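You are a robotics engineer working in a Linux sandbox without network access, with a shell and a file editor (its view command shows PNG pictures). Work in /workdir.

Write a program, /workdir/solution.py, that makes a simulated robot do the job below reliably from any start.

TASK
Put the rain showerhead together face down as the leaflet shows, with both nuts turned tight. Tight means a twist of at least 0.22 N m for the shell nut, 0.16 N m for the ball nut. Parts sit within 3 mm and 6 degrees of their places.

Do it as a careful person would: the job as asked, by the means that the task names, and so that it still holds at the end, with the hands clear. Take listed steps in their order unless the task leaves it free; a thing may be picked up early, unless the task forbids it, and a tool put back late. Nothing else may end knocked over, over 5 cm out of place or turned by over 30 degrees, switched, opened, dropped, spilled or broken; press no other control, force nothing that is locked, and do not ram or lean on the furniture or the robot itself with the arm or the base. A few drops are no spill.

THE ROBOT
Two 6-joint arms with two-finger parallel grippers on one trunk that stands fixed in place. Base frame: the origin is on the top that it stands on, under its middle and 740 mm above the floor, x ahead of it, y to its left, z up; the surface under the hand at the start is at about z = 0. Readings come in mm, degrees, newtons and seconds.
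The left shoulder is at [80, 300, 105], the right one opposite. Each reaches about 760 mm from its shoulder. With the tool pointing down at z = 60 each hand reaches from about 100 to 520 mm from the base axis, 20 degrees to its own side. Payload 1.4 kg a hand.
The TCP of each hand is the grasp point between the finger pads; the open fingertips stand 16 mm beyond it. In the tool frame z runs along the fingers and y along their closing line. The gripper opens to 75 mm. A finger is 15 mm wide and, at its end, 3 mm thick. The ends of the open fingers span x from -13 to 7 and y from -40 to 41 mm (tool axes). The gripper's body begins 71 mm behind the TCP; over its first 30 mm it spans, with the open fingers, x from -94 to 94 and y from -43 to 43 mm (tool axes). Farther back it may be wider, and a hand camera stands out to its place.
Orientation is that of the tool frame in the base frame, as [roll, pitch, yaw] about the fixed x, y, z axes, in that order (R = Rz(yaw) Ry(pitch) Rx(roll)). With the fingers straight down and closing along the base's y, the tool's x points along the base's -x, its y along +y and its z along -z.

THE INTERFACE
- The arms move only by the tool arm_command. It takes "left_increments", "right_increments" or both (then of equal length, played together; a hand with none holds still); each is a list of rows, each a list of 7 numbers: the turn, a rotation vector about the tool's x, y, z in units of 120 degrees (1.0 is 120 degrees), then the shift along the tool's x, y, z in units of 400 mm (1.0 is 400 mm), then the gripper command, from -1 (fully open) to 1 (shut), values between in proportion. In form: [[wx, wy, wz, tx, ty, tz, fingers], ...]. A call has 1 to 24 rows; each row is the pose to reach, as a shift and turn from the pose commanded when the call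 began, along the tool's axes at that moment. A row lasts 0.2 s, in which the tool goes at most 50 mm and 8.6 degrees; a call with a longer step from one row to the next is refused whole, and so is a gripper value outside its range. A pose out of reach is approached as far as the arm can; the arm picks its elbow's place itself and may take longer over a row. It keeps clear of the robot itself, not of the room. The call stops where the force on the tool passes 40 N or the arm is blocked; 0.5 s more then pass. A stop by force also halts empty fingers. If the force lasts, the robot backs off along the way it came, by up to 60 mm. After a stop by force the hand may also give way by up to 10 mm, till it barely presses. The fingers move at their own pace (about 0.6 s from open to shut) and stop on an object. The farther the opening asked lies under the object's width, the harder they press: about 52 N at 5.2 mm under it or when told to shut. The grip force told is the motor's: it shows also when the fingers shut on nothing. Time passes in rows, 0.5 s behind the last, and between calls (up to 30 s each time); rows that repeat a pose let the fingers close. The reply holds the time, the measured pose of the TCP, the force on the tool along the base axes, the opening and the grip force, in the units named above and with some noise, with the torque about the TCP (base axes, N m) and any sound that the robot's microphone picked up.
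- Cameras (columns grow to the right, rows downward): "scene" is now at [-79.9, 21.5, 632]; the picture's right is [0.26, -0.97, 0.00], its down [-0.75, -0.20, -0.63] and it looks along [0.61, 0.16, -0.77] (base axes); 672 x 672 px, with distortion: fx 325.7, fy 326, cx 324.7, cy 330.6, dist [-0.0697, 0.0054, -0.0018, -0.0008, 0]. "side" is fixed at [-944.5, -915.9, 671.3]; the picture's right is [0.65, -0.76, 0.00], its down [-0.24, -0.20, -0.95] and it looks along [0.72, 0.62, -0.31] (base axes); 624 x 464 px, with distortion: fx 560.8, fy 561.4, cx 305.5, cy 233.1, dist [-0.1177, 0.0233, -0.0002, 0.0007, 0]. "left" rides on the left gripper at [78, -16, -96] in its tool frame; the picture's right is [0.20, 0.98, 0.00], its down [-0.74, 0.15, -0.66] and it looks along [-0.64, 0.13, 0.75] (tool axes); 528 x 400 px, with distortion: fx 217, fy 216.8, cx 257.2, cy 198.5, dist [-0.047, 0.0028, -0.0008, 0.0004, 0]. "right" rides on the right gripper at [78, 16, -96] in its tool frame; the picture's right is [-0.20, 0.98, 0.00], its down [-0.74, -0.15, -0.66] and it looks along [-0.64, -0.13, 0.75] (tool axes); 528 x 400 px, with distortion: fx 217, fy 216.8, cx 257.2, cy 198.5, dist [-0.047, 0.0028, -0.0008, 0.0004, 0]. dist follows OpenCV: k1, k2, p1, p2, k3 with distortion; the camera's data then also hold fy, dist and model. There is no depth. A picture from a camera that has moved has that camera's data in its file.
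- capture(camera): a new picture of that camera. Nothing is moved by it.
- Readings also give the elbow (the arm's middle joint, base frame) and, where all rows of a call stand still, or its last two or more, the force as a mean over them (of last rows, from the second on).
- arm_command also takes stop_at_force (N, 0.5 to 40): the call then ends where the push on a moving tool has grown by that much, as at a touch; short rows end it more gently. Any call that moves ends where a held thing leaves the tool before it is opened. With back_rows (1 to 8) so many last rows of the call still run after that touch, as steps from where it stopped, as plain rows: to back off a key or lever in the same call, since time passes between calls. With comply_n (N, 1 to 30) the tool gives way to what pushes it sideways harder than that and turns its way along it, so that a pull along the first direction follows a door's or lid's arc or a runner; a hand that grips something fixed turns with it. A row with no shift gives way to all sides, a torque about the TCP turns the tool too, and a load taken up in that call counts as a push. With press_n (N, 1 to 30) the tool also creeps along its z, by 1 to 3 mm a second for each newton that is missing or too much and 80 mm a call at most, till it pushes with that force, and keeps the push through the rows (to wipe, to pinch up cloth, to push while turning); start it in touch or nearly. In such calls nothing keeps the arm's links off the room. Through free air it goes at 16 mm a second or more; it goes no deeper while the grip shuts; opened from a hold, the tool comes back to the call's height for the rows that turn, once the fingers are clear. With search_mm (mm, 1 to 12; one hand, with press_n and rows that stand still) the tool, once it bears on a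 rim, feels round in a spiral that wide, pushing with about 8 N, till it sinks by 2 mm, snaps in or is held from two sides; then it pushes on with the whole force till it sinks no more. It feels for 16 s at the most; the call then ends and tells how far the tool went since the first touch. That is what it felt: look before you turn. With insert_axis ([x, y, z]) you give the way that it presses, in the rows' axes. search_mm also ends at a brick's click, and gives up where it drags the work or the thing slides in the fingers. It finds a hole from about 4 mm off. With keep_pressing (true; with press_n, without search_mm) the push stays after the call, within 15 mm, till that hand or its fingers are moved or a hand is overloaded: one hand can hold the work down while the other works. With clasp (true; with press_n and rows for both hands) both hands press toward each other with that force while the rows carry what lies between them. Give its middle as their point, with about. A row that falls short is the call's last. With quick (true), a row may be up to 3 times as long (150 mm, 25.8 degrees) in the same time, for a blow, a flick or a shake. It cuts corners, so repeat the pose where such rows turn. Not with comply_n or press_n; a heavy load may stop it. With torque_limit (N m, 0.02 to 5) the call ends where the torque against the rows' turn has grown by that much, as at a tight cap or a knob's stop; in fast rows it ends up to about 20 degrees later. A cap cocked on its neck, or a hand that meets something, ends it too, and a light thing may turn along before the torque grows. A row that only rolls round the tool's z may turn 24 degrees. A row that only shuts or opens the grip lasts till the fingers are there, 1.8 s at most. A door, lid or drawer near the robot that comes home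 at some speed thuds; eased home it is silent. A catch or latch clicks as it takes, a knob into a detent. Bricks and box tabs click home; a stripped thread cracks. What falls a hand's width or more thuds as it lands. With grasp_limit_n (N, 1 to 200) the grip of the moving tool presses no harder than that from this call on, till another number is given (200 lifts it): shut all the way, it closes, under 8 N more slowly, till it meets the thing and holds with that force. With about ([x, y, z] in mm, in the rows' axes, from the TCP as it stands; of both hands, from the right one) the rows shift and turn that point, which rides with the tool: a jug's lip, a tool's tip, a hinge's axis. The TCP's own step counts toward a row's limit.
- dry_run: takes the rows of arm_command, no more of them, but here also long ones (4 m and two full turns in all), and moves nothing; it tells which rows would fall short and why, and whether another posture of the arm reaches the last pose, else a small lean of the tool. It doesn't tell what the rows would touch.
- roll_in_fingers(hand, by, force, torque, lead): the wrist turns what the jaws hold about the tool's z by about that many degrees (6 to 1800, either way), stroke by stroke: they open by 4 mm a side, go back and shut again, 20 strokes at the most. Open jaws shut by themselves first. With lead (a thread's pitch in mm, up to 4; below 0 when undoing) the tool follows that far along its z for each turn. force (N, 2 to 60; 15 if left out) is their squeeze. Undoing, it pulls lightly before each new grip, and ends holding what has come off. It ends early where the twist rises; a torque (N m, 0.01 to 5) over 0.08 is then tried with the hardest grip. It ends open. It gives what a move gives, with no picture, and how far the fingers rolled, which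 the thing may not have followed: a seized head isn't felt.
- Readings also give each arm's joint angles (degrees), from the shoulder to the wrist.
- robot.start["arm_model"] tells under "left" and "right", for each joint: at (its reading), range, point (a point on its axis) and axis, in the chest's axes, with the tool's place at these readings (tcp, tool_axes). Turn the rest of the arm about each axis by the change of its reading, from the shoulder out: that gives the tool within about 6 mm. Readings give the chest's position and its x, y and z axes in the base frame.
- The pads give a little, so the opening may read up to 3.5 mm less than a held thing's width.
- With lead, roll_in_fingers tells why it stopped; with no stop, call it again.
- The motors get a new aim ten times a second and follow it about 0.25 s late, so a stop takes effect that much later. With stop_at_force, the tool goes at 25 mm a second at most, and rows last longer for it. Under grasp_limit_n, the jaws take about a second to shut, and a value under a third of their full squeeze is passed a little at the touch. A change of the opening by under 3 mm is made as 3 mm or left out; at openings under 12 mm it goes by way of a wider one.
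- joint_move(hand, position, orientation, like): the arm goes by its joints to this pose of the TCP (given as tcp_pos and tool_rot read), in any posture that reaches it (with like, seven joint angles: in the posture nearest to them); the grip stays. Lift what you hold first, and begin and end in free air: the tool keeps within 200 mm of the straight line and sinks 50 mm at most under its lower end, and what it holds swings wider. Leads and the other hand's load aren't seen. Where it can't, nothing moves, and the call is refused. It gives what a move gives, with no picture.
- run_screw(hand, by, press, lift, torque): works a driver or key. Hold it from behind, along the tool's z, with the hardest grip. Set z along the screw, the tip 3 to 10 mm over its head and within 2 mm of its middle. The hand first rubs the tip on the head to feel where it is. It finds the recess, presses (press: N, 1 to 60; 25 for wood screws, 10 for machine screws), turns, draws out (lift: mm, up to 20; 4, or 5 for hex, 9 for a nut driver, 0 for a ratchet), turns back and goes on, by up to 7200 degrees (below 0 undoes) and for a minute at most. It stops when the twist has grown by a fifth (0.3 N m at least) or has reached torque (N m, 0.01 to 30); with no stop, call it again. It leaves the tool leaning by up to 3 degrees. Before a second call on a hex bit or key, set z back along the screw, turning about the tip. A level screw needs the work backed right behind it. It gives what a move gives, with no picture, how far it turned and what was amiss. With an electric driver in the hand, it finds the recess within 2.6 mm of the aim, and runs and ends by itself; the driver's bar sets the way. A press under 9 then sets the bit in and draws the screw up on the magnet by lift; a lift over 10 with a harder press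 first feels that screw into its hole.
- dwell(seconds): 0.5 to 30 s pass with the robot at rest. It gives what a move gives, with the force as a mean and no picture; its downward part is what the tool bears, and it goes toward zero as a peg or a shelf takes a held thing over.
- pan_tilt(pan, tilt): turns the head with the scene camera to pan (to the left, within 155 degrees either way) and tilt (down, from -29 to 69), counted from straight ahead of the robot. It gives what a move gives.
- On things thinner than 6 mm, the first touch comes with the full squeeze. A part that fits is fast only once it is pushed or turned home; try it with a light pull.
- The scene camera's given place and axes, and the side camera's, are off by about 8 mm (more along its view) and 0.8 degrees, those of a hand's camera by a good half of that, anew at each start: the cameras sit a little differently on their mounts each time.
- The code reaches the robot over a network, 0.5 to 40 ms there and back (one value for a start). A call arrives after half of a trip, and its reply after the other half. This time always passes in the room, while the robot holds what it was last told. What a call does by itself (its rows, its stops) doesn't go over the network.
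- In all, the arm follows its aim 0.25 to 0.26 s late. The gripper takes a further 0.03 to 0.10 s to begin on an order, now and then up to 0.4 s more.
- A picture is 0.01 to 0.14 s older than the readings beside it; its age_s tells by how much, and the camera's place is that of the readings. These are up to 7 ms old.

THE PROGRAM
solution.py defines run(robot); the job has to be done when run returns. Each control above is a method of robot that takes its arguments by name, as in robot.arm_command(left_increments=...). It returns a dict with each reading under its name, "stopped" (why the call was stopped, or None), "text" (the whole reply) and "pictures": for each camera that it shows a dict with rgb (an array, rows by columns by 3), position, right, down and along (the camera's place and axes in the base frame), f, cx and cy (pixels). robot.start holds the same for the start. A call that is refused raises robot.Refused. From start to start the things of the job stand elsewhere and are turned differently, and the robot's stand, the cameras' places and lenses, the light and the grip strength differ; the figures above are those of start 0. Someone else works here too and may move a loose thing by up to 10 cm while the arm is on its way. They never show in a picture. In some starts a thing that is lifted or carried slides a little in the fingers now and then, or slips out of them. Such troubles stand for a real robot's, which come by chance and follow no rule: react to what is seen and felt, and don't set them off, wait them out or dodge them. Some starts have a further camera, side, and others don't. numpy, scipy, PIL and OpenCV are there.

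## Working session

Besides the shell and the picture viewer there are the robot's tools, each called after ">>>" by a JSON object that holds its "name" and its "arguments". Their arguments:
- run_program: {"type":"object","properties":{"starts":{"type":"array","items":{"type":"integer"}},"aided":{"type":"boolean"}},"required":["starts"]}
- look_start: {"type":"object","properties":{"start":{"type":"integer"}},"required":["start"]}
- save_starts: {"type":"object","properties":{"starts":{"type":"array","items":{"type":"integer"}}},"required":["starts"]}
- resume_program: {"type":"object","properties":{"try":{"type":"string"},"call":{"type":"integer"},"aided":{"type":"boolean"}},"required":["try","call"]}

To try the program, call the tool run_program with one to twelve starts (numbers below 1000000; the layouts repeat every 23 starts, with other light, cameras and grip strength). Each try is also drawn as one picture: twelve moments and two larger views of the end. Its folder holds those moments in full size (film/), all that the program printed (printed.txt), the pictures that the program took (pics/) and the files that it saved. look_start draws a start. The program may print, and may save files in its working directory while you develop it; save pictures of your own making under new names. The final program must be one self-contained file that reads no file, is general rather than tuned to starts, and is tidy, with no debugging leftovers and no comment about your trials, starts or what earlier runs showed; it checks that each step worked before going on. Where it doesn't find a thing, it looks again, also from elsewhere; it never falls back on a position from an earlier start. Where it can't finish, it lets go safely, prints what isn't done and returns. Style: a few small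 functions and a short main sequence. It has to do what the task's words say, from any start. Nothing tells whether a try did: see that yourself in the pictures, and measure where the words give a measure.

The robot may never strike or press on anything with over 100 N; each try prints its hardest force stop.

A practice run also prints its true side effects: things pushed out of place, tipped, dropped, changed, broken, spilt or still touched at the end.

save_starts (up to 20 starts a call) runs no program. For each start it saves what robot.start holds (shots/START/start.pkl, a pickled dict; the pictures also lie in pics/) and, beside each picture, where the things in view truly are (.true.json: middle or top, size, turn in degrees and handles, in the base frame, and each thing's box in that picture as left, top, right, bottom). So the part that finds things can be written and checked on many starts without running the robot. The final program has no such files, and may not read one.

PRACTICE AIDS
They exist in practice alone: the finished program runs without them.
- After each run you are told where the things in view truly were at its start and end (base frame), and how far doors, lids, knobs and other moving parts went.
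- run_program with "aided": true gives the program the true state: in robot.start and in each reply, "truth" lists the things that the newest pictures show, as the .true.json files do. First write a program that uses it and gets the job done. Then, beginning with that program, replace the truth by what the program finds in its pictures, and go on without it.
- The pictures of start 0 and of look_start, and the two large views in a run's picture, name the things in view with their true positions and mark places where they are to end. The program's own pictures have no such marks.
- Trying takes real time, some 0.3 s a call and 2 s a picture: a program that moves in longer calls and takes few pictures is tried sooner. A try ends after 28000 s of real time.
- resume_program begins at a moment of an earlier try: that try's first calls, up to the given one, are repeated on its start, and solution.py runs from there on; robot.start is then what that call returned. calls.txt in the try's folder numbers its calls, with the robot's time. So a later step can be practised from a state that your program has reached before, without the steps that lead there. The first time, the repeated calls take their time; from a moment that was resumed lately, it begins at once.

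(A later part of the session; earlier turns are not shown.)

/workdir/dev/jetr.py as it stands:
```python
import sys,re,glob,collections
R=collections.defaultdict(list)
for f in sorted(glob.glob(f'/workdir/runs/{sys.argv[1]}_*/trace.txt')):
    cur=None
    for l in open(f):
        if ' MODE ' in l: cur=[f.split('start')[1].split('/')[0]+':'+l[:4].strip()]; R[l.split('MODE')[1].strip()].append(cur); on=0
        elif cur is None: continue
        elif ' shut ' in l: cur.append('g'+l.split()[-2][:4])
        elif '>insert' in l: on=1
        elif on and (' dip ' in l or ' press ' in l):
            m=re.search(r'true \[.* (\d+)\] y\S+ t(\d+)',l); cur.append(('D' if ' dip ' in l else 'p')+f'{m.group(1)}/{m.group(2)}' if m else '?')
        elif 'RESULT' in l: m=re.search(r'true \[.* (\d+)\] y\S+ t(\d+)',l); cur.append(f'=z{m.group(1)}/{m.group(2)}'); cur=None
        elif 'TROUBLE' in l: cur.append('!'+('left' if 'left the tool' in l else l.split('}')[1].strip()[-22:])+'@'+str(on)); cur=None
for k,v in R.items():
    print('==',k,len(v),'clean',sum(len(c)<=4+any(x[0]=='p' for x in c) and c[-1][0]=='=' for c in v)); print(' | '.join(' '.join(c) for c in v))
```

```bash
cd /workdir; cat src/e_arm.py
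```

```text
from d_world import *

# -------------------------------------------------------------------- arms

FRICTION = np.array([0.4, 0.38, 0.55, 0.75, 0.6, 0.6])    # how far a joint trails its aim
BINDING = np.array([0, 0.08, 0.08, 0.5, 0.5, 0.5])        # and how much farther for each N m
STIFFNESS = np.repeat([1.4, 0.175], 3)                    # N m for each degree short of its aim
OFFSET = np.array([0, 0.7, 1.0, 3.5, 2.0, 4.0])           # how far its zero may be out
SAG = np.array([0, 0.04, 0.04, 0.35, 0.7, 0.3])           # how far it gives for each N m
BACKLASH = np.array([0.11, 0.04, 0, 0.05, 0.09, 0.09])
WANDER = np.array([0.08, 0.06, 0.06, 0.1, 0.1, 0.1])      # what these leave unexplained
WRIST_DRAG = 0.26                                         # N m that a pressing hand may lose in rolling
FIXTURES = [(0, 0, 50, 700)] + [(x, y, 72, 150) for x, y, _ in BASES.values()]    # x, y, radius, height


def camera_pose(data):
    U, _, V = np.linalg.svd(np.array([data["right"], data["down"], data["along"]], float).T)
    return pose(data["position"], U @ V)


def eased(*stops, pace=1.0):
    """A path through sets of joint angles that slows down gently at each."""
    path = []
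    for start, end in zip(stops, stops[1:]):
        distance, angle = norm(difference(forward(start), forward(end)).reshape(2, 3))
        count = int(max(distance / 40, np.abs(end - start).max() / 9, angle / 10) / pace) + 2 * (end is not start)
        path += [start + (end - start) * (1 - np.cos(np.pi * (k + 1) / count)) / 2 for k in range(count)]
    return path or [stops[-1]]


def above(T, height):
    """A pose, as counted from the arm's foot, raised by that height; near the shoulder it also moves outward."""
    return pose(height * (UP + heading(bearing(T[:3, 3])) * (norm(T[:2, 3]) < 185) / 4)) @ T


class Arm(Body):
    """An arm; as a body it is the tool frame, where it truly is."""

    def __init__(self, world, robot, hand):
        self.robot, self.hand, self.base = robot, hand, BASES[hand]
        self.inward = -np.sign(self.base[1])
        foot = Body(world, pose(self.base, turn([0.15, -0.9, 0])), np.zeros(6))
        super().__init__(world, np.eye(4), np.zeros(24), foot)
        self.doubt(1)
        self.errors = np.array([np.zeros(6), SAG, -BACKLASH, np.zeros(6)])
        self.lead, self.least_kick = np.array([-FRICTION, FRICTION]), np.array([[1.3, 1.1]] * 2)
        self.q = self.aim = self.angles(robot.start)
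        self.side, self.fingers, self.load = np.zeros(6), -1.0, None
        self.read(robot.start)
        mount = inverse(pose(self.base) @ forward(self.q)) @ camera_pose(robot.start["pictures"][hand])
        self.camera = Body(world, mount, [3.5, 3.5, 7, 0.35, 0.35, 0.35], self)

    def doubt(self, share):
        """Allows for that share of the errors that such an arm may have."""
        self.parent.loosen(share * np.array([12, 8, 5, 0.3, 0.4, 0.7]))
        self.loosen(share * np.r_[OFFSET, SAG / 2 + 0.02, [0.04] * 6, WANDER])

    def angles(self, reply):
        R = Rotation.from_euler("xyz", reply[self.hand + "_tool_rot"], degrees=True).as_matrix()
        return joints_for(pose(reply[self.hand + "_tcp_pos"] - self.base, R))

    def read(self, reply):
        q = self.angles(reply)
        kept = 0.95 * np.exp(-np.abs(q - self.q) / 15)
        scale = np.ones(len(self.world.spread))
        scale[self.slot][-6:] = kept
        self.world.spread *= np.outer(scale, scale)
        self.errors[3] *= kept
        self.loosen(np.r_[np.zeros(18), WANDER * np.sqrt(1 - kept ** 2)])
        self.side, self.q = self.causes(q)[2], q
        self.gap, self.squeeze = reply[self.hand + "_finger_gap"], reply[self.hand + "_gripper_force"]
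        self.adjust(np.zeros(24))

    def causes(self, q):
        return np.array([np.ones(6), gravity_torques(q), np.clip(self.side + (q - self.q) / 0.2, -1, 1), np.ones(6)])

    def true_angles(self, q):
        return q + np.sum(self.errors * self.causes(q), axis=0)

    def adjust(self, change):
        self.errors += change.reshape(4, 6)
        self.T = forward(self.true_angles(self.q))
        return np.eye(24)

    def freedom(self):
        q = self.true_angles(self.q)
        J = np.array([difference(self.T, forward(q + step)) for step in np.eye(6) * 0.01]).T * 100
        return np.hstack([J * cause for cause in self.causes(self.q)])

    def pose_at(self, q):
        return self.parent.T @ forward(self.true_angles(q))

    def joints_to(self, T):
        wanted = joints_for(inverse(self.parent.T) @ T)
        q = wanted - (self.true_angles(self.q) - self.q)
        return q + wanted - self.true_angles(q)

    def look(self, *parts):
        """Takes a picture and learns from the parts; gives those that were found."""
        self.picture = Picture(self.robot.capture(camera=self.hand)["pictures"][self.hand])
        return self.world.observe(self.picture, self.camera, parts)

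    def regain_bearings(self, *parts):
        """For parts that weren't found where expected: if one shows clearly near by, it is the arm that is out."""
        world, spread = self.world, self.world.spread.copy()
        self.doubt(0.5)
        for part in parts:
            found = world.match(self.picture, self.camera, part)
            if found and found.good and found.agreement > 0.7 and len(found.marks) > 100:
                return world.learn(part, self.camera, found.T, found.information, found.tug)
        world.spread = spread

    def links(self):
        joints = np.vstack([np.zeros(3), chain(self.q)[0][:4]]) + self.base
        joints = np.vstack([joints, apply(self.pose(), [(-44, 0, -105), (70, 0, -120)])])
        centres = np.linspace(joints[:-1], joints[1:], 8).reshape(-1, 3)
        return Balls(np.c_[centres, np.tile([55, 48, 48, 42, 42, 25], 8)])

    def room(self, q, gap=None, ignore=()):
        """The least distance from the hand at q, and what it holds, to anything else."""
        balls = gripper_balls(self.gap if gap is None else gap, self.inward)
        if self.load:
            rim = apply(self.load.T, circle(self.load.shape.radius * 0.9, 0)[::2, :3])
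            balls = np.vstack([balls, np.c_[rim, np.zeros(len(rim))], np.r_[self.load.T[:3, 3], 0]])
        centres, radii = apply(self.pose_at(q), balls[:, :3]), balls[:, 3]
        posts = FIXTURES[:1]
        for part in self.world.parts:
            if part.known and part not in ignore and not part.hangs_from(self):
                x, y, z = part.position()
                posts += [(x, y, radius, z + height) for radius, height in part.shape.tiers]
        for other in self.world.arms:
            if other is not self and other not in ignore:
                theirs = gripper_balls(other.gap, other.inward)
                posts += [(x, y, radius + 60, 500) for (x, y, _), radius in zip(apply(other.pose(), theirs[:, :3]), theirs[:, 3])]
        posts = np.array(posts)
        beside, over = norm(centres[:, None, :2] - posts[:, :2]) - posts[:, 2], centres[:, 2:] - posts[:, 3]
        shoulder, elbow = chain(q)[0][:2]
        limbs = apply(self.parent.T, [UP * 30, UP * 70, *np.linspace(shoulder, elbow, 8)])
        to_limbs = (norm(centres[:, None] - limbs).min(1) - 45 - radii)[radii > 0]
        to_table = centres[:, 2] + 25 * (balls[:, 2] > -40)
        to_backdrop = self.world.before_backdrop(centres) + centres[:, 2] / 4
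        return min(to_limbs.min(), np.min([np.maximum(beside, over).min(1), to_table, to_backdrop] - radii))

    def clears_body(self, path):
        """Whether the robot lets the hand take a path, also somewhat nearer to its own foot or to the mast."""
        poses = [forward(path[round(k)]) for k in np.linspace(0, len(path) - 1, 25)[1:]]
        for post in (np.zeros(3), -self.base):
            ways = np.array([(post - T[:3, 3]) * [1, 1, 0] for T in poses])
            if norm(ways).min() < 220:
                nearer = [joints_for(pose(min(2 * k, 9) * unit(ways[k])) @ T) for k, T in enumerate(poses)]
                if "robot's body" in self.robot.dry_run(**self.rows(nearer))["text"]:
                    return False
        return True

    def rows(self, aims):
        steps = np.array([difference(forward(self.aim), forward(q)) for q in aims])
        return {self.hand + "_increments": np.c_[steps[:, 3:] / 120, steps[:, :3] / 400, [self.fingers] * len(aims)].tolist()}

    def call(self, control, **arguments):
        try:
            reply = getattr(self.robot, control)(**arguments)
        except self.robot.Refused as refusal:
            self.aim = self.q
            raise Trouble(f"the {self.hand} arm refused: {refusal}") from refusal
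        for arm in self.world.arms:
            arm.read(reply)
        return reply

    def set_aim(self, aim):
        """Aims at joint angles outright, whatever the arm was aiming at before."""
        T = pose(self.base) @ forward(aim)
        angles = Rotation.from_matrix(T[:3, :3]).as_euler("xyz", degrees=True)
        self.call("joint_move", hand=self.hand, position=T[:3, 3].tolist(), orientation=angles.tolist())
        self.aim = aim

    def play(self, aims, **options):
        aims = np.clip(aims, JOINT_LOW, JOINT_HIGH)
        for chunk in np.array_split(aims, (len(aims) + 23) // 24):
            reply = self.call("arm_command", **self.rows(chunk), **options)
            self.aim = chunk[-1]
            if reply["stopped"] or "out of reach" in reply["text"]:
                self.set_aim(self.q)
                raise Trouble(f"the {self.hand} arm stopped: {reply['stopped'] or 'out of reach'}")

    def led(self, q, sides):
        """The aim that takes the joints to q when they come from these sides."""
        return q + self.lead.mean(0) + sides * (np.ptp(self.lead, axis=0) / 2 + BINDING * np.abs(gravity_torques(q)))

    def follow(self, path, free=True):
        """Goes through joint angles, leading each joint by its friction; in free air that is learnt anew."""
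        path = np.vstack([self.q, path])
        steps = np.diff(path, axis=0)
        sides = np.sign(steps) * (np.ptp(path, axis=0) > 0.25)
        aims = [self.led(path[0], 0.6 * sides[0]), *map(self.led, path[1:], sides)]
        self.play(aims + aims[-1:], quick=True)
        if free:
            if np.any(np.abs(self.q - path[-1]) > np.repeat([1.3, 2.5], 3)):
                self.set_aim(self.aim)
            if np.any(norm(difference(forward(self.q), forward(path[-1])).reshape(2, 3)) > [32, 7]):
                self.set_aim(self.q)
                raise Trouble(f"something is in the way of the {self.hand} arm")
            trail = self.aim - self.q - np.outer([-1, 1], BINDING * np.abs(gravity_torques(self.q)))
            moved = self.q - path[-min(len(path), 5)]
            self.lead += 0.3 * (trail - self.lead) * [moved < -0.3, moved > 0.3]
            self.lead = np.clip([np.minimum(self.lead[0], trail[0] + 0.2), np.maximum(self.lead[1], trail[1] - 0.2)], -2, 2)

    def straight(self, T, pace=12.0, free=True):
        start = self.pose()
        change = difference(start, T)
        count = int(max(norm(change[:3]) / pace, norm(change[3:]) / 6)) + 2
        self.follow([self.joints_to(nudged(start, change * (k + 1) / count)) for k in range(count)], free)

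    def lifted(self, q, height):
        """Joint angles with the TCP at least that high: straight above, or else by leaning back."""
        T = forward(q)
        rise = height - T[2, 3]
        if rise < 5:
            return q
        higher = joints_for(above(T, rise))
        if spare_travel(higher) > 3 and higher[2] > 25:
            return higher
        return self.lifted(q - [0, 4, 0, 1, 0, 0], height)

    def drawn_in(self, q, reach):
        """Joint angles with the hand drawn in to about that reach, to swing round."""
        T = forward(q)
        ways = np.arange(norm(T[:2, 3]) - reach, 45, -20)
        nearer = [joints_for(pose(-heading(bearing(T[:3, 3])) * way) @ T) for way in ways]
        return next((each for each in nearer if each[2] < 145), q)

    def routes(self, goal, height):
        """The stops on the way to the goal, to swing round at that height: drawn in, or in the posture of either end."""
        hanging = self.position()[2] - self.load.position()[2] if self.load else TIP[2]
        start, end = (self.lifted(q, height + hanging) for q in (self.q, goal))
        swings = [[self.drawn_in(q, reach) for q in (start, end)] for reach in (345, 290)]
        swings += [[np.r_[start[0], end[1:]]], [np.r_[end[0], start[1:]]]]
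        direct = [[]] * bool(height == 0 or abs(end[0] - start[0]) < 12)
        return [[self.q, start, *stops, end, goal] for stops in direct + swings * (height > 0)]

    def travel(self, T):
        """Goes to T over or round whatever is in the way."""
        goal, best, most = self.joints_to(T), None, -ANY
        needed = min(18, self.room(self.q) - 2, self.room(goal) - 2)
        heights = (0, 52, 75, 100, 125, 150, 175)[int(norm((T - self.pose())[:2, 3]) > 50):]
        for stops in (stops for height in heights for stops in self.routes(goal, height)):
            path = eased(*stops, pace=0.5)
            room = min(needed, *map(self.room, path))
            if room > most and not self.clears_body(path):
                room -= 100
            if room > most:
                best, most = stops, room
            if room == needed:
                break
        self.follow(eased(*best, pace=0.6 if self.load else 1))

    def wrist_correction(self, T, point):
        """The turns of shoulder, wrist pitch and wrist yaw that take a point of the tool to where T has it."""
        here = apply(self.pose(), point)
        q = self.true_angles(self.q)
        J = np.array([apply(self.parent.T @ forward(q + 0.1 * np.eye(6)[j]), point) - here for j in (1, 3, 4)]).T * 10
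        turns = np.linalg.solve(J, apply(T, point) - here)
        return turns, turns * norm(J.T)

    def poise(self, T, point, height, tolerance):
        """Waits that high over T, so that the shoulder alone brings the point down on its place."""
        for attempt in range(14):
            turns, misses = self.wrist_correction(T, point)
            goal = self.pose_at(self.joints_to(T) - [0, height * turns[0] / misses[0], 0, 0, 0, 0])
            askew = np.abs(difference(self.pose(), goal)[3:]).max()
            if misses[0] < 2 or attempt < 4 and (askew > 1.5 or abs(misses[0] - height) > 3 or norm(misses[1:]) > 5):
                self.straight(goal)
            elif np.abs(misses[1:]).max() > tolerance:
                self.nudge(np.clip(turns[1:], -0.8, 0.8) * (np.abs(misses[1:]) > 0.7 * tolerance))
            else:
                break

    def nudge(self, turns):
        """Pitches and yaws the wrist a little. A joint can't creep, so it gets a short kick."""
        start, still, sides = self.pose(), self.led(self.q, 0), np.sign(turns)
        which = (sides > 0).astype(int), [0, 1]
        kick = np.r_[0, 0, 0, sides * self.least_kick[which] + 2.3 * turns, 0]
        self.play([still, still + kick, still], quick=True)
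        short = (turns + self.wrist_correction(start, TIP)[0][1:]) * sides
        self.least_kick[which] = np.clip(self.least_kick[which] + np.clip(1.5 * short, -0.3, 0.3), 0.5, 2.5)

    def height_over(self, T, point):
        return (apply(self.pose(), point) - apply(T, point))[2]

    def dip(self, T, point, beyond=0.0):
        """Lowers the shoulder till the point is as low as T has it, or beyond; gives the height left."""
        turns, misses = self.wrist_correction(raised(T, -beyond), point)
        self.follow([self.q + [0, turns[0] * share, 0, 0, 0, 0] for share in (0.4, 0.75, 1)], free=not beyond)
        return self.height_over(T, point)

    def rise(self, height):
        """Goes up, as far as it can, till the TCP is that high."""
        for lift in np.arange(height - self.position()[2], 3, -5):
            T = pose(self.base) @ above(pose(-self.base) @ self.pose(), lift)
            if spare_travel(self.joints_to(T)) > 0:
                return self.straight(T)

    def pressing(self, q, point, force):
        """How far the aim has to lie beyond q for a point of the tool to press down with that force."""
        heights = [apply(self.pose_at(q + step), point)[2] for step in np.eye(7, 6)]
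        return -force * np.degrees(np.subtract(heights[:6], heights[6])) / 1000 / STIFFNESS

    def bear_down(self, path, force):
        """Goes through joint angles while the fingertips press down with that force."""
        aims = [self.led(q, sides) + self.pressing(q, TIP, force) for q, sides in zip(path[1:], np.sign(np.diff(path, axis=0)))]
        self.play(aims + aims[-1:], quick=True)

    def relax(self):
        self.play(np.linspace(self.aim, self.led(self.q, 0), 4)[1:], quick=True)

    def press(self, T, point, force):
        """Presses down toward T and eases off; gives the height left."""
        q = self.joints_to(T)
        self.play(np.linspace(self.aim, self.led(q, 0) + self.pressing(q, point, force), 6)[[1, 2, 3, 4, 5, 5]], quick=True)
        left = self.height_over(T, point)
        self.relax()
        return left

    def open(self, gap=75.0):
        """Opens the fingers, and only then lifts the limit on their squeeze."""
        was_shut, self.fingers = self.fingers == 1, 1 - min(gap, 75) / 37.5
        if was_shut:
            self.play([self.aim])
        self.play([self.aim] * 2, grasp_limit_n=200)

    def shut(self, force):
        self.fingers = 1.0
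        self.play([self.aim] * 3, grasp_limit_n=force)


def rest(arm):
    facing = -5 * arm.inward
    T = pointing(arm.base + heading(facing) * 190 + UP * 140, facing, 10)
    if norm(T[:3, 3] - arm.position()) > 20:
        arm.travel(T)
```

```bash
cd /workdir; cat src/d_world.py src/c_vision.py
```

```text
from c_vision import *

# ------------------------------------------------- what is known, and how well
# One Kalman filter holds the arms' errors, the cameras' mounts and the parts' poses.

CELL = 3.0
TABLE = np.moveaxis(np.mgrid[-90:930:CELL, -870:990:CELL, 0:1][..., 0], 0, 2)


class Trouble(Exception):
    """A step did not work out."""


def carried(T):
    """Takes a small shift and turn from T's own axes to those of its parent."""
    R = T[:3, :3]
    A = np.kron(np.eye(2), R)
    A[:3, 3:] = np.radians(np.cross(T[:3, 3], R.T).T)
    return A


class Body:
    """Something whose pose T is counted from its parent: the room, a hand or the plate."""

    def __init__(self, world, T, sigmas, parent=None):
        self.world, self.T, self.parent = world, T, parent
        self.slot = world.add(self, sigmas)

    def pose(self):
        return self.parent.pose() @ self.T if self.parent else self.T

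    def position(self):
        return self.pose()[:3, 3]

    def hangs_from(self, other):
        return self.parent is other or bool(self.parent and self.parent.hangs_from(other))

    def adjust(self, change):
        """Corrects the pose; gives how its unknowns are counted from there."""
        step = nudged(np.eye(4), change)
        self.T = self.T @ step
        return carried(inverse(step))

    def freedom(self):
        return np.eye(6)

    def motions(self):
        """How the body moves in the room with each unknown of the filter."""
        J = self.parent.motions() if self.parent else np.zeros((6, len(self.world.spread)))
        J[:, self.slot] += carried(self.pose()) @ self.freedom()
        return J

    def seen_from(self, other=None):
        """Its pose as counted from another body, and how that changes with each unknown."""
        T, J = self.pose(), self.motions()
        if other is None:
            return T, carried(inverse(T)) @ J
        return inverse(other.pose()) @ T, carried(inverse(T)) @ (J - other.motions())

    def loosen(self, sigmas):
        self.world.spread[self.slot, self.slot] += np.diag(np.square(sigmas))

    def loosen_along(self, change):
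        self.world.spread[self.slot, self.slot] += np.outer(change, change)

    def reset(self, T, sigmas, parent=None):
        self.T, self.parent = T, parent
        self.world.spread[self.slot] = self.world.spread[:, self.slot] = 0
        self.loosen(sigmas)

    def attach(self, parent):
        F = np.eye(len(self.world.spread))
        self.T, F[self.slot] = self.seen_from(parent)
        self.parent, self.world.spread = parent, F @ self.world.spread @ F.T

    def assume(self, other, T, sigmas):
        """Takes in that the body is at T from the other, within sigmas along and about its own axes."""
        self.world.learn(self, other, T, np.diag(np.asarray(sigmas, float) ** -2))


class Part(Body):
    def __init__(self, world, name):
        super().__init__(world, np.eye(4), np.zeros(6))
        self.name, self.shape, self.known, self.squash = name, SHAPES[name], False, 0.0
        self.upset = self.fallen = False    # whether it may have fallen over, and whether it has
        self.misses = 0                     # how often in a row it was not seen at its place

    def position(self):
        return apply(self.pose(), self.shape.middle) - self.shape.middle

    def stir(self, sideways, upward, askew, turned):
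        """Loosens the pose along and about the room's axes."""
        axes = np.kron(np.eye(2), self.pose()[:3, :3])
        turned *= bool(self.shape.period) or abs(axes[2, 2]) < 0.7
        for axis, sigma in zip(axes, (sideways, sideways, upward, askew, askew, turned)):
            self.loosen_along(axis * sigma)

    def forget(self):
        self.known, self.fallen, self.squash, self.misses = False, False, 0.0, 0
        self.reset(self.pose(), np.zeros(6))

    def doubted(self, why):
        """Forgets the part, distrusts the place where it was thought to be, and gives the trouble to raise."""
        self.world.doubts.append((self.name, self.position()))
        self.forget()
        return Trouble(f"the {self.name} is {why}")

    def squashed(self, marks):
        """The marks as the fingers, which close along y, press them out of shape."""
        across = self.T[1, :3]
        return marks - np.outer((marks[:, :3] - self.shape.middle) @ across * self.squash, np.r_[across, 0, 0, 0, 0])


class World:
    def __init__(self):
        self.bodies, self.spread = [], np.zeros((0, 0))
        self.arms, self.done, self.doubts, self.failed_grasps = [], [], [], []
        self.parts = [Part(self, name) for name in SHAPES for _ in range(6 if name == "nozzle pad" else 1)]
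        self.plate, self.head, self.table = self.parts[0], None, None
        self.backdrop = 1000 - TABLE[..., 0]

    def before_backdrop(self, places):
        """How far places lie in front of the foot of the leaflet and the wall."""
        cells = np.moveaxis((places - TABLE[0, 0])[..., :2] / CELL + 0.5, -1, 0).astype(int)
        return self.backdrop.flat[np.ravel_multi_index(cells, self.backdrop.shape, mode="clip")]

    def beyond_table(self, places):
        """How far places lie outside the stretch of table on which the parts were laid out."""
        return 0 if self.table is None else (places[..., :2] @ self.table[:, :2].T + self.table[:, 2]).max(-1)

    def assembly(self):
        return [self.plate] + [part for part in self.parts if part.parent is self.plate]

    def missing(self):
        return [part for part in self.parts if not part.known]

    def add(self, body, sigmas):
        self.bodies.append(body)
        self.spread = block_diag(self.spread, np.diag(np.square(sigmas)))
        return slice(len(self.spread) - len(sigmas), len(self.spread))

    def learn(self, body, other, T, information, tug=0):
        """Takes in that the body was found at T as counted from the other."""
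        done = np.zeros(len(self.spread))
        for rounds_left in (2, 1, 0):
            expected, H = body.seen_from(other)
            gain = self.spread @ H.T @ np.linalg.inv(np.eye(6) + information @ H @ self.spread @ H.T)
            change = gain @ (information @ (difference(expected, T) + H @ done) + tug) - done
            settled = np.abs(change).max() < 0.7 or not rounds_left
            spread = self.spread - settled * gain @ information @ (H @ self.spread)
            F = block_diag(*[each.adjust(change[each.slot]) for each in self.bodies])
            self.spread, done = F @ (spread + spread.T) @ F.T / 2, F @ (done + change)
            if settled:
                break

    def solids(self):
        solids = [(part.pose(), part.shape) for part in self.parts if part.known]
        for arm in self.arms:
            solids += [(arm.pose() @ pose([0, side * arm.gap / 2, 0]), FINGERS[side]) for side in FINGERS]
            solids += [(arm.pose(), PALM), (np.eye(4), arm.links())]
        return solids

    def in_sight(self, points, eye, screens=()):
        free = np.ones(len(points), bool)
        for T, solid in [*self.solids(), *screens]:
            if free.any():
                free[free] = ~solid.hides(*(apply(inverse(T), p) for p in (points[free], eye)))
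        return free

    def showing(self, picture, camera, part, T):
        """The marks and the surface points that show of a part at T from the camera."""
        marks, points = part.shape.outline(inverse(T)[:3, 3]), part.shape.points
        screens = [(self.plate.pose(), RIBS)] * (self.plate.known and part is not self.plate)
        both = apply(T, np.vstack([marks[:, :3], points]))
        free = picture.shows(both) & self.in_sight(apply(camera.pose(), both), camera.position(), screens)
        return part.squashed(marks[free[:len(marks)]]), points[free[len(marks):]]

    def match(self, picture, camera, part, guesses=((0,) * 6,)):
        """Fits the part to the picture near where it is expected; None if too little of it shows."""
        expected, H = part.seen_from(camera)
        spread, shape, tries = H @ self.spread @ H.T, part.shape, []
        if not picture.shows(apply(expected, [shape.middle]), -shape.radius / 2)[0]:
            return None
        for T in [nudged(expected, guess) for guess in guesses]:
            marks, surface = self.showing(picture, camera, part, T)
            if len(marks) >= 14:
                tries.append((*picture.slide(T, marks, spread, shape.colour, surface), marks, surface))
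        if not tries:
            return None
        T, _, marks, surface = max(tries, key=lambda each: each[1])
        found = picture.refine(T, marks, expected, spread)
        if shape.period == 60 and spread[5, 5] > 25:
            T = max((found.T @ upright(0, yaw) for yaw in np.arange(-30, 30, 1.2)), key=lambda T: picture.agreement(T, shape.marks))
            turned = self.showing(picture, camera, part, T)[0]
            found = picture.refine(T, turned, expected, spread) if len(turned) >= 14 else found
        depth = np.r_[inverse(found.T)[:3, 3] * (0.002 + part.squash / 5), 0, 0, 0]
        blur = np.eye(6) + found.information @ np.outer(depth, depth)
        found.information, found.tug = np.linalg.solve(blur, found.information), np.linalg.solve(blur, found.tug)
        found.colour = 1.0
        if shape.colour and len(surface):
            found.colour = picture.likeness(shape.colour, picture.project(apply(found.T, surface))[None]).mean()
        window = np.sqrt(np.trace(spread[:3, :3]))
        proven = found.agreement > 0.4 + 0.02 * min(window, 6) and len(found.marks) > min(1.8 * window, 40)
        found.good = proven and found.colour > 0.5 and found.surprise < 25
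        return found

    def observe(self, picture, camera, parts, guesses=((0,) * 6,)):
        """Learns from each of the parts that the picture shows where expected, and gives those."""
        seen = []
        for part in parts:
            found = self.match(picture, camera, part, guesses)
            if found and found.good:
                self.learn(part, camera, found.T, found.information, found.tug)
                seen.append(part)
        return seen
from b_shapes import *

# ---------------------------------------------------------------- pictures

HUES = {"red": (3, 11), "orange": (21, 10), "brass": (37, 12), "yellow": (44, 12),
        "green": (122, 35), "blue": (203, 25)}


def sample(image, pixels, how=cv2.INTER_LINEAR):
    flat = np.float32(pixels).reshape(len(pixels), -1, 2)
    values = cv2.remap(image, flat, None, how, borderMode=cv2.BORDER_REPLICATE)
    return values.reshape(pixels.shape[:-1] + image.shape[2:])


def ramp(value, low, high):
    return np.clip((value - low) / (high - low), 0, 1)


class Picture:
    """A camera picture with the grey of the table made neutral, and its edge directions."""

    def __init__(self, data):
        self.focal = np.array([data["f"], data.get("fy", data["f"])])
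        self.centre = np.array([data["cx"], data["cy"]])
        self.lens = np.array(data.get("dist", [0.0] * 5), float)
        rgb = np.float32(data["rgb"])
        self.size = np.array(rgb.shape[1::-1])
        some = cv2.resize(rgb, (48, 48), interpolation=cv2.INTER_AREA).reshape(-1, 3) + 1
        dark = some[some.sum(1) <= np.median(some.sum(1))]
        self.rgb = rgb / np.median(dark / dark.mean(1, keepdims=True), axis=0)
        self.level = np.median(dark.max(1))
        self.soft = cv2.GaussianBlur(self.rgb, (0, 0), 0.8)
        dx, dy = (cv2.Sobel(self.soft, -1, *order, scale=1 / 8) for order in ((1, 0), (0, 1)))
        tensor = [cv2.transform(product, np.full((1, 3), 1 / 3)) for product in (dx * dx, dy * dy, dx * dy)]
        xx, yy, xy = (cv2.GaussianBlur(t, (0, 0), 0.7) for t in tensor)
        self.grain = max(np.sqrt(np.percentile((xx + yy)[::4, ::4], 35)), 0.3)
        self.slope = np.sqrt(xx + yy)
        self.directions = np.dstack([xx - yy, 2 * xy]) / (xx + yy + (3 * self.grain) ** 2)[..., None]

    def project(self, points):
        x, y = np.clip(points[:, :2] / np.maximum(points[:, 2:], 1), -1.8, 1.8).T
        k1, k2, p1, p2, k3 = self.lens
        s = x * x + y * y
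        radial = 1 + s * (k1 + s * (k2 + s * k3)) + 2 * (p1 * y + p2 * x)
        return np.c_[x * radial + p2 * s, y * radial + p1 * s] * self.focal + self.centre

    def ray(self, pixel):
        flat = ((pixel - self.centre) / self.focal).reshape(1, 1, 2)
        return unit(np.r_[cv2.undistortPoints(flat, np.eye(3), self.lens).ravel(), 1])

    def shows(self, points, border=4):
        pixels = self.project(points)
        return (points[:, 2] > 20) & np.all((pixels > border) & (pixels < self.size - border), axis=1)

    def marks(self, T, marks):
        """Where marks appear, and the direction across them."""
        pixels = self.project(apply(T, marks[:, :3]))
        along = unit(self.project(apply(T, marks[:, :3] + 0.1 * marks[:, 3:6])) - pixels)
        return pixels, along[:, ::-1] * [1, -1]

    def likeness(self, colour, pixels):
        """From 0 to 1: how well the picture has this colour at rows of pixels."""
        hue, saturation, value = cv2.split(cv2.cvtColor(sample(self.soft, pixels), cv2.COLOR_RGB2HSV))
        if colour == "white":
            return ramp(value / self.level, 1.6, 2.3) * ramp(saturation, 0.4, 0.25)
        if colour == "black":
            return ramp(value / self.level, 1.8, 1.3) * ramp(saturation, 0.45, 0.3)
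        middle, width = HUES[colour]
        return ramp(np.abs(wrap(hue - middle)), 1.5 * width, 0.7 * width) * ramp(saturation, 0.15, 0.3)

    def offsets(self, pixels, across, looks, reach):
        """For each mark: how far across it the best match lies, and how clear that is."""
        steps = np.arange(-6.5, 6.6, 0.5)
        line = pixels[:, None] + steps[:, None] * across[:, None]
        beside = (across[:, ::-1] * [1, -1])[:, None] * 0.8
        strip = sum(sample(self.rgb, line + k * beside, cv2.INTER_CUBIC) for k in (-1, 0, 1)) / 3
        slope = norm(ndimage.gaussian_filter1d(strip, 1.3, axis=1, order=1)) * 2 / np.sqrt(3)
        grey = strip.mean(2)
        ridge = ndimage.gaussian_filter1d(grey, 1.6, axis=1) - ndimage.gaussian_filter1d(grey, 3.5, axis=1)
        response = np.choose(looks.astype(int)[:, None], [slope, ridge, -ridge])[:, 3:-3]
        before, here, after = response[:, :-2], response[:, 1:-1], response[:, 2:]
        peaks = np.maximum(here, 0) * (here >= before) * (here > after)
        best = np.arange(len(pixels)), (peaks * np.exp(-(steps[4:-4] / reach) ** 2)).argmax(1)
        between = (after - before)[best] / np.maximum((2 * here - before - after)[best], 1e-6) / 4
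        clarity = peaks[best] ** 2 / (peaks[best] ** 2 + (4 * self.grain) ** 2)
        return steps[4:-4][best[1]] + np.clip(between, -0.25, 0.25), clarity

    def agreement(self, T, marks):
        """The share of the marks that the picture shows where T has them."""
        offsets, clarity = self.offsets(*self.marks(T, marks), marks[:, 6], 1.5)
        return np.mean(clarity * (np.abs(offsets) < 0.8))

    def slide(self, T, marks, spread, colour=None, surface=()):
        """T moved across the picture, within its spread, to where the marks match best; and their score."""
        middle = marks[:, :3].mean(0, keepdims=True)
        centre = apply(T, middle)
        pixel = self.project(centre)[0]
        moves = np.array([self.project(apply(nudged(T, d), middle))[0] - pixel for d in np.eye(6)])
        spread = moves.T @ spread @ moves + np.eye(2)
        wide, high = np.minimum(3.5 * np.sqrt(np.diag(spread)), 45).astype(int)
        shifts = np.mgrid[-wide:wide + 1, -high:high + 1].reshape(2, -1).T
        distance = np.sum(shifts @ np.linalg.inv(spread) * shifts, axis=1)
        keep = (distance < 13) & ((shifts.sum(1) % 2 == 0) | (len(shifts) < 600))
        shifts, distance = shifts[keep], distance[keep]
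        lines = marks[marks[:, 6] != DARK_LINE]
        pixels, across = self.marks(T, lines[::len(lines) // 120 + 1] if len(lines) else marks)
        x, y = across.T
        found = sample(self.directions, pixels[:, None] + shifts)
        score = np.einsum("msk,mk->s", found, np.c_[x * x - y * y, 2 * x * y]) / len(pixels)
        if colour and len(surface):
            score += 0.6 * (self.likeness(colour, self.project(apply(T, surface))[:, None] + shifts).mean(0) - 1)
        best = np.argmax(score - 0.012 * distance)
        return pose(self.ray(pixel + shifts[best]) * norm(centre) - centre[0]) @ T, score[best]

    def refine(self, T, marks, expected, spread):
        """Fits T to the marks' matches. Gives it with what they tell of it, and the share that agrees."""
        prior = np.linalg.inv(spread + np.diag([0.3] * 3 + [0.1] * 3))
        for reach in (3.0, 2.5, 2.0, 1.5, 1.5, None):
            pixels, across = self.marks(T, marks)
            offsets, clarity = self.offsets(pixels, across, marks[:, 6], reach or 1.5)
            shifted = [self.project(apply(T, marks[:, :3] + axis)) - pixels for axis in np.eye(3) * 0.1]
            pull = np.einsum("amk,mk->ma", shifted, across) * 10
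            slopes = np.c_[pull, np.radians(np.cross(marks[:, :3], pull))]
            weights = clarity / (1 + (offsets / (0.33 * (reach or 1.5))) ** 2)
            weighted = slopes.T * weights / (0.3 ** 2 * (1 + weights.sum() / 20))
            information, tug = weighted @ slopes, weighted @ offsets
            if reach:
                T = nudged(T, np.linalg.solve(information + prior, tug + prior @ difference(T, expected)))
        change = difference(expected, T)
        return SimpleNamespace(T=T, information=information, tug=tug, marks=marks, surprise=change @ prior @ change,
                               agreement=np.mean(clarity * (np.abs(offsets) < 0.8)))
```

```bash
cd /workdir/dev; python jetr.py 055 | grep -i force | head -40; cat jets.py; grep -n "check_load" ../src/*.py
```

```text
== {'force': 3} 24 clean 21
"jet ring dips: gap and force before/after, true offset before, tilt after"
import sys,re,glob,numpy as np
from rec import load
from scipy.spatial.transform import Rotation as Ro
for f in sorted(sum([glob.glob(f'/workdir/runs/{a}_*/trace.txt') for a in sys.argv[1:]],[])):
    L=open(f).read().split('\n'); E=None; on=0
    for i,l in enumerate(L):
        if '>insert' in l: on='jet' in l; k=0
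        elif re.search('>slide|>set_down|>take|!',l): on=0
        elif on and ' dip ' in l:
            n=int(l[:4]); hand='left' if ' dip L' in l else 'right'; k+=1
            E=E or {e['n']:e['data']['reply'] for e in load(f[:-10]) if e['name'] in('arm_command','joint_move')}
            a=E[max(m for m in E if m<n)]; b=E[n]; T=lambda r,s:([t for t in r['truth'] if t['name']==s]+[dict(centre=[0,0,0],tilt=-1)])[0]
            M=Ro.from_euler('xyz',a[hand+'_tool_rot'],degrees=True).as_matrix(); u=lambda v:v*[1,1,0]/np.linalg.norm(v[:2])
            d=np.subtract(T(a,'jet ring')['centre'],T(a,'face plate')['centre']); m=np.subtract(b[hand+'_tcp_pos'],a[hand+'_tcp_pos']); mp=np.subtract(T(b,'face plate')['centre'],T(a,'face plate')['centre'])
            print(f"{f[14:-10]:14s}{hand[0]}{k} lean{180-np.degrees(np.arccos(M[2,2])):3.0f} gap {a[hand+'_finger_gap']:.1f}>{b[hand+'_finger_gap']:.1f} F{a[hand+'_gripper_force']:4.1f}>{b[hand+'_gripper_force']:4.1f} off {d@u(M[:,0]):4.1f} {d@u(M[:,1]):4.1f} move {m@u(M[:,0]):4.1f} {m@u(M[:,1]):4.1f} {m[2]:5.1f} z{T(b,'jet ring')['centre'][2]:.0f} t{T(a,'jet ring')['tilt']}>{T(b,'jet ring')['tilt']}")
../src/g_handling.py:180:    check_load(arm)
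../src/g_handling.py:194:def check_load(arm):
../src/g_handling.py:252:    check_load(arm)
../src/h_assembly.py:89:        check_load(arm)
```

```bash
cd /workdir; cat src/f_survey.py
```

```text
from e_arm import *

# ---------------------------------------------------------- finding things

FROM_BASE = np.min([norm(TABLE - base) for base in BASES.values()], axis=0)
WORK_SPOT = np.array([230.0, 0.0, 0.0])    # both hands reach it from straight above

# The share of its marks that has to agree before a patch is taken for the part.
PROOF = {"face plate": 0.44, "jet ring": 0.56, "spreader disc": 0.64, "back shell": 0.7,
         "shell nut": 0.7, "ball seat": 0.68, "ball joint": 0.55, "ball nut": 0.65, "inlet strainer": 0.48}

# How far a part may be tilted after a fall: cocked on something, on its side or upside down.
TILTS = {"spreader disc": (9, 18), "back shell": (9, 18), "flow limiter": (90, 180), "ball seat": (90,),
         "ball joint": (95,), "ball nut": (90, 180), "inlet strainer": (66, 90, 180)}

# Outlooks for a hand's camera: the arm's swing and the hand's twist toward the middle, its lean and its reach.
NEAR_OUTLOOKS = [(15, 20, 0, 230), (40, -40, 5, 230), (25, 50, 20, 260), (-5, -25, 15, 270)]
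FAR_OUTLOOKS = [(-30, 0, 10, 200), (-70, 0, 10, 200), (-70, 80, 0, 190), (-20, 95, 0, 190), (5, 0, 30, 340),
                (50, 50, 0, 200), (50, -95, 0, 190), (0, -95, 0, 190)]


class Head(Body):
    """The head with the scene camera."""

    def __init__(self, world, robot):
        super().__init__(world, np.eye(4), np.zeros(6))
        self.robot, self.camera = robot, Body(world, np.eye(4), [6, 6, 10, 0.6, 0.6, 0.6], self)

    def pan(self, angle):
        self.robot.pan_tilt(pan=angle, tilt=52)

    def look(self, *parts):
        data = self.robot.capture(camera="scene")["pictures"]["scene"]
        self.reset(camera_pose(data), [1, 1, 1, 0.1, 0.1, 0.1])
        self.picture = Picture(data)
        return self.world.observe(self.picture, self.camera, parts)


def calibrate_mount(arm):
    """Finds how the camera sits on the hand from the outline of the fingers, held up against the room."""
    facing = 15 * arm.inward
    arm.follow(eased(arm.q, joints_for(pointing(heading(facing) * 230 + UP * 330, facing, 65))))
    for depths in (np.arange(-18, 19, 3), [0]):
        arm.look()
        expected, H = arm.seen_from(arm.camera)
        spread = H @ arm.world.spread @ H.T
        marks = mirrored(FINGER_EDGES + np.eye(7)[1] * arm.gap / 2)
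        tries = [arm.picture.slide(raised(expected, depth), marks, spread) for depth in depths]
        found = arm.picture.refine(max(tries, key=lambda each: each[1])[0], marks, expected, spread)
        if found.agreement > 0.6:
            arm.world.learn(arm, arm.camera, found.T, found.information, found.tug)


def ring_mean(image, inner, outer):
    reach = int(outer / CELL) + 1
    distance = np.hypot(*np.mgrid[-reach:reach + 1, -reach:reach + 1]) * CELL
    kernel = ramp(distance, outer + 1.5, outer - 1.5) * ramp(distance, inner - 2, inner + 1)
    return cv2.filter2D(np.float32(image), -1, kernel / kernel.sum())


def clearance(world, places, but=()):
    """How far places on the table are from the nearest thing."""
    things = FIXTURES + [(*part.position()[:2], part.shape.radius, 0) for part in world.parts
                         if part.known and part.parent is None and part not in but]
    distances = [norm(places[..., :2] - [x, y]) - radius for x, y, radius, _ in things]
    return np.min([*distances, world.before_backdrop(places)], axis=0)


def is_vacant(part, places):
    """Whether a part may lie at these places. After a fall it may lie over smaller ones, or close beside a pad."""
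    if not part.upset:
        return clearance(part.world, places) > part.shape.radius / 3
    others = [each for each in part.world.parts if each.shape.radius < part.shape.radius - 30 or each.shape.slab and not part.shape.slab]
    return clearance(part.world, places, others) > 4


def patches(eye, part):
    """The likeliest places for a part, with a score: patches of its size and colour with bare table round them."""
    picture, shape = eye.picture, part.shape
    height = min(0.7 * shape.height, 20) if shape.radius < 30 else 7
    points = apply(inverse(eye.camera.pose()), TABLE.reshape(-1, 3) + UP * height)
    shown = (picture.shows(points) & (norm(points) < (3 + shape.radius / 75) * picture.focal[0])).reshape(FROM_BASE.shape)
    pixels = picture.project(points).reshape(*shown.shape, 2)
    _, saturation, value = cv2.split(cv2.cvtColor(sample(picture.soft, pixels), cv2.COLOR_RGB2HSV))
    level = np.median(np.r_[value[shown & (FROM_BASE < 500) & (TABLE[..., 0] > 100)], 60])
    grey, bright = ramp(saturation, 0.3, 0.15) * shown, ramp(value / level, 1.4, 1.9)
    bare = grey * (1 - bright)
    if shape.colour == "black":
        like = ramp(value * ring_mean(bare, 30, 50) / (ring_mean(value * bare, 30, 50) + 0.01), 0.97, 0.8) * bare
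    elif shape.colour:
        like = picture.likeness(shape.colour, pixels) * shown
    else:
        like = np.maximum(bright, ramp(sample(picture.slope, pixels) / level, 0.04, 0.1)) * cv2.erode(grey, np.ones((3, 3)))
        like *= cv2.dilate(bright * grey, np.ones((int(shape.radius / 2) | 1,) * 2))
    rim = shape.radius + 4 + height * 0.8
    inside = ring_mean(like, shape.profile[:, 0].min() * (height < 10), 24 if shape.slab else shape.radius)
    around = ring_mean(bare * (1 - like), rim, rim + 12) / np.maximum(ring_mean(shown, rim, rim + 12), 0.7)
    score = np.minimum(inside, 0.5 + inside / 3) * ramp(around, 0.3, 1) * (FROM_BASE < 870)
    peaks = (score == ndimage.maximum_filter(score, int(shape.radius / CELL) + 9)) & (score > 0.25)
    peaks[peaks] = shown[peaks] & is_vacant(part, TABLE[peaks])
    peaks[peaks] = eye.world.in_sight(TABLE[peaks] + UP * height, eye.camera.position())
    best = np.argsort(-score[peaks])[:8 if shape.slab else 4]
    return zip(score[peaks][best], TABLE[peaks][best])


def lies(part, place):
    """The poses in which a part may lie at a place."""
    return [part.shape.resting(place, angle, direction) for angle in (0, *TILTS.get(part.name, ()) * part.upset)
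            for direction in range(0, 360, max(540 // (angle % 180 or 1), 10))]


def leeway(T):
    """How uncertain the height and the tilt are of a part that lies like this."""
    return 4 if 1 < tilt(T) < 45 else 0.05


def try_at(eye, part, T, slack=2):
    """Fits a part that is not found yet to the picture, as lying about at T."""
    period, loose = part.shape.period, max(leeway(T), 1)
    part.reset(inverse(eye.camera.pose()) @ T, np.zeros(6), eye.camera)
    part.stir(slack + part.shape.radius / 12, loose, loose, period or 5)
    part.loosen_along(np.r_[inverse(part.T)[:3, 3] * 0.015, 0, 0, 0])
    part.known = True
    yaws = np.arange(0, period or 1, 12) - period / 2
    found = part.world.match(eye.picture, eye.camera, part, np.outer(yaws, np.eye(6)[5]))
    part.forget()
    return found


def adopt(eye, part, T, found):
    """Takes the part to be where it was found, lying like T."""
    seen = eye.camera.pose() @ found.T
    part.reset(part.shape.resting(apply(seen, part.shape.middle), round(tilt(T)), bearing(seen[:3, 1]) - 90), np.zeros(6))
    part.stir(50, leeway(T) * 2, leeway(T), 20)
    part.world.learn(part, eye.camera, found.T, found.information, found.tug)
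    part.known, part.fallen = bool(is_vacant(part, part.position())), bool(tilt(T) > 45)


def discover(eye):
    """Looks in the eye's newest picture for the parts that are not found yet."""
    world, finds = eye.world, []
    for name, part in {part.name: part for part in world.missing()}.items():
        for score, place in patches(eye, part):
            doubts = sum(name == other and norm(place - where) < 25 for other, where in world.doubts)
            astray = ramp(world.beyond_table(place), 80, 160)
            needed = PROOF.get(name, 0.55) + max(0.65 - score, 0) / 2 + 0.1 * (doubts + astray)
            for T in lies(part, place):
                found = try_at(eye, part, T)
                if found and found.colour > 0.5 and len(found.marks) > 0.45 * len(part.shape.marks):
                    finds.append((found.agreement - needed - (0.08 + 0.2 * astray) * (tilt(T) > 1), name, T, found))
    for merit, name, T, found in sorted(finds, key=lambda each: -each[0]):
        part = next((part for part in world.missing() if part.name == name), None)
        if merit > 0 and part and is_vacant(part, apply(eye.camera.pose() @ found.T, part.shape.middle)):
            adopt(eye, part, T, found)


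def is_absent(eye, part):
    """Whether the eye's newest picture shows the part's place, but not the part."""
    found = eye.world.match(eye.picture, eye.camera, part)
    return bool(found) and not found.good and found.agreement < 0.5 and len(found.marks) > 0.45 * len(part.shape.marks)


def account_for(arm, seen, unseen):
    """If a hand's camera misses most parts, the arm is out. A single part that it misses twice is not there."""
    absent = [part for part in unseen if is_absent(arm, part)]
    if not seen or len(absent) > len(seen):
        return arm.regain_bearings(*unseen)
    for part in seen + absent:
        part.misses = (part.misses + 1) * (part in absent)
        if part.misses > 1:
            part.doubted("not there")


def scan(eye):
    """Takes a picture, gets its bearings from the parts that it knows, and looks for the others."""
    def order(part):
        return part.shape.colour not in HUES, part.name == "nozzle pad", norm(part.position() - eye.camera.position())

    known = sorted((part for part in eye.world.parts if part.known and part.parent is None and
                    (order(part)[2] < 520 or isinstance(eye, Head) and not order(part)[0])), key=order)
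    seen = eye.look(*known)
    if isinstance(eye, Arm):
        account_for(eye, seen, [part for part in known if part not in seen])
    discover(eye)


def scan_from_head(world, pans=(5, 45, -35)):
    for pan in pans:
        if world.missing():
            world.head.pan(pan)
            scan(world.head)


def scan_from_hand(arm, swing, twist, lean, reach):
    arm.fingers = -1.0
    arm.travel(pointing(arm.base + heading(swing * arm.inward) * reach + UP * 150, (swing + twist) * arm.inward, lean))
    scan(arm)


def map_backdrop(head):
    """Maps where the leaflet and the wall rise from the table: they are bright, and far larger than any part."""
    head.pan(0)
    head.look(*[part for part in head.world.parts if part.known and part.shape.colour in HUES])
    pixels = head.picture.project(apply(inverse(head.camera.pose()), TABLE.reshape(-1, 3)))
    value = sample(head.picture.soft, pixels.reshape(*FROM_BASE.shape, 2)).max(2)
    between_arms = (TABLE[..., 0] > 300) & (np.abs(TABLE[..., 1]) < 0.8 * TABLE[..., 0])
    level = np.median(value[norm(TABLE - WORK_SPOT) < 250])
    bright = ring_mean((value > 1.6 * level) & between_arms & (clearance(head.world, TABLE) > 8), 0, 9) > 0.5
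    bright = cv2.morphologyEx(np.uint8(ndimage.binary_fill_holes(bright)), cv2.MORPH_OPEN, cv2.getStructuringElement(cv2.MORPH_ELLIPSE, (11, 11)))
    _, labels, sizes, _ = cv2.connectedComponentsWithStats(bright)
    tall = (bright > 0) & (sizes[labels, cv2.CC_STAT_AREA] > (180 / CELL) ** 2)
    head.world.backdrop = CELL * (ndimage.distance_transform_edt(~tall) - ndimage.distance_transform_edt(tall))


def search(world):
    """Looks from more and more places till every part is found."""
    for arm in world.arms:
        rest(arm)
    scan_from_head(world)
    for arm in world.arms:
        for outlook in FAR_OUTLOOKS + NEAR_OUTLOOKS:
            if world.missing():
                scan_from_hand(arm, *outlook)
                scan_from_head(world, [-35 * arm.inward])
        rest(arm)


def survey(world):
    """Finds the parts, and by them how far the arms' readings are out."""
    starts = [arm.robot.start[arm.hand + "_tcp_pos"] for arm in world.arms]
    for arm in world.arms:
        arm.set_aim(arm.q - [0, 4, 0, 0, 0, 0])
        calibrate_mount(arm)
        rest(arm)
    scan_from_head(world)
    for arm in world.arms:
        for outlook in NEAR_OUTLOOKS:
            scan_from_hand(arm, *outlook)
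        rest(arm)
    search(world)
    map_backdrop(world.head)
    corners = [part.position() for part in world.parts if part.known] + starts + list(BASES.values())
    world.table = ConvexHull(np.array(corners)[:, :2]).equations
```

```bash
cd /workdir/dev; python jetr.py 055 | awk '/force/{p=1;print;next} /^==/{p=0} p' | head -40; cat jetr.py; grep -h " load " ../runs/05[234]_*/trace.txt | awk '{print}' | grep -E "load (#[0-9./]+ )+\[" | wc -l;  grep -h " load " ../runs/05[234]_*/trace.txt | wc -l
```

```text
== {'force': 3} 24 clean 21
1002:124 g42.9 D71/1 =z20/2 | 1002:263 g42.4 D72/1 =z22/0 | 1002:392 g46.5 D73/1 =z23/6 | 64:179 g43.9 D73/2 =z20/3 | 64:363 g43.3 D79/1 D72/2 =z21/1 | 64:550 g46.0 D72/1 =z21/2 | 71:125 g44.4 D73/7 =z23/8 | 71:239 g46.4 D71/0 =z21/6 | 71:369 g45.1 D72/1 =z23/3 | 74:168 g46.0 D73/1 =z19/0 | 74:313 g46.0 D73/1 =z22/7 | 74:459 g46.8 !left@0 | 76:248 g44.7 D72/1 =z22/2 | 76:401 g46.5 D74/2 =z22/7 | 76:528 g46.5 D73/4 =z20/6 | 79:94 g45.2 D72/0 =z22/6 | 79:308 g44.6 D71/1 =z21/1 | 79:499 g45.9 D71/1 =z21/1 | 80:193 g44.5 D71/3 =z21/4 | 80:335 g44.2 D77/2 D72/1 =z22/2 | 80:511 g46.5 D71/3 =z22/7 | 84:216 g46.4 D73/7 =z24/6 | 84:361 g46.3 D72/0 =z21/8 | 84:484 g44.3 D71/8 =z22/3
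import sys,re,glob,collections
R=collections.defaultdict(list)
for f in sorted(glob.glob(f'/workdir/runs/{sys.argv[1]}_*/trace.txt')):
    cur=None
    for l in open(f):
        if ' MODE ' in l: cur=[f.split('start')[1].split('/')[0]+':'+l[:4].strip()]; R[l.split('MODE')[1].strip()].append(cur); on=0
        elif cur is None: continue
        elif ' shut ' in l: cur.append('g'+l.split()[-2][:4])
        elif '>insert' in l: on=1
        elif on and (' dip ' in l or ' press ' in l):
            m=re.search(r'true \[.* (\d+)\] y\S+ t(\d+)',l); cur.append(('D' if ' dip ' in l else 'p')+f'{m.group(1)}/{m.group(2)}' if m else '?')
        elif 'RESULT' in l: m=re.search(r'true \[.* (\d+)\] y\S+ t(\d+)',l); cur.append(f'=z{m.group(1)}/{m.group(2)}'); cur=None
        elif 'TROUBLE' in l: cur.append('!'+('left' if 'left the tool' in l else l.split('}')[1].strip()[-22:])+'@'+str(on)); cur=None
for k,v in R.items():
    print('==',k,len(v),'clean',sum(len(c)<=4+any(x[0]=='p' for x in c) and c[-1][0]=='=' for c in v)); print(' | '.join(' '.join(c) for c in v))
11
2431
```

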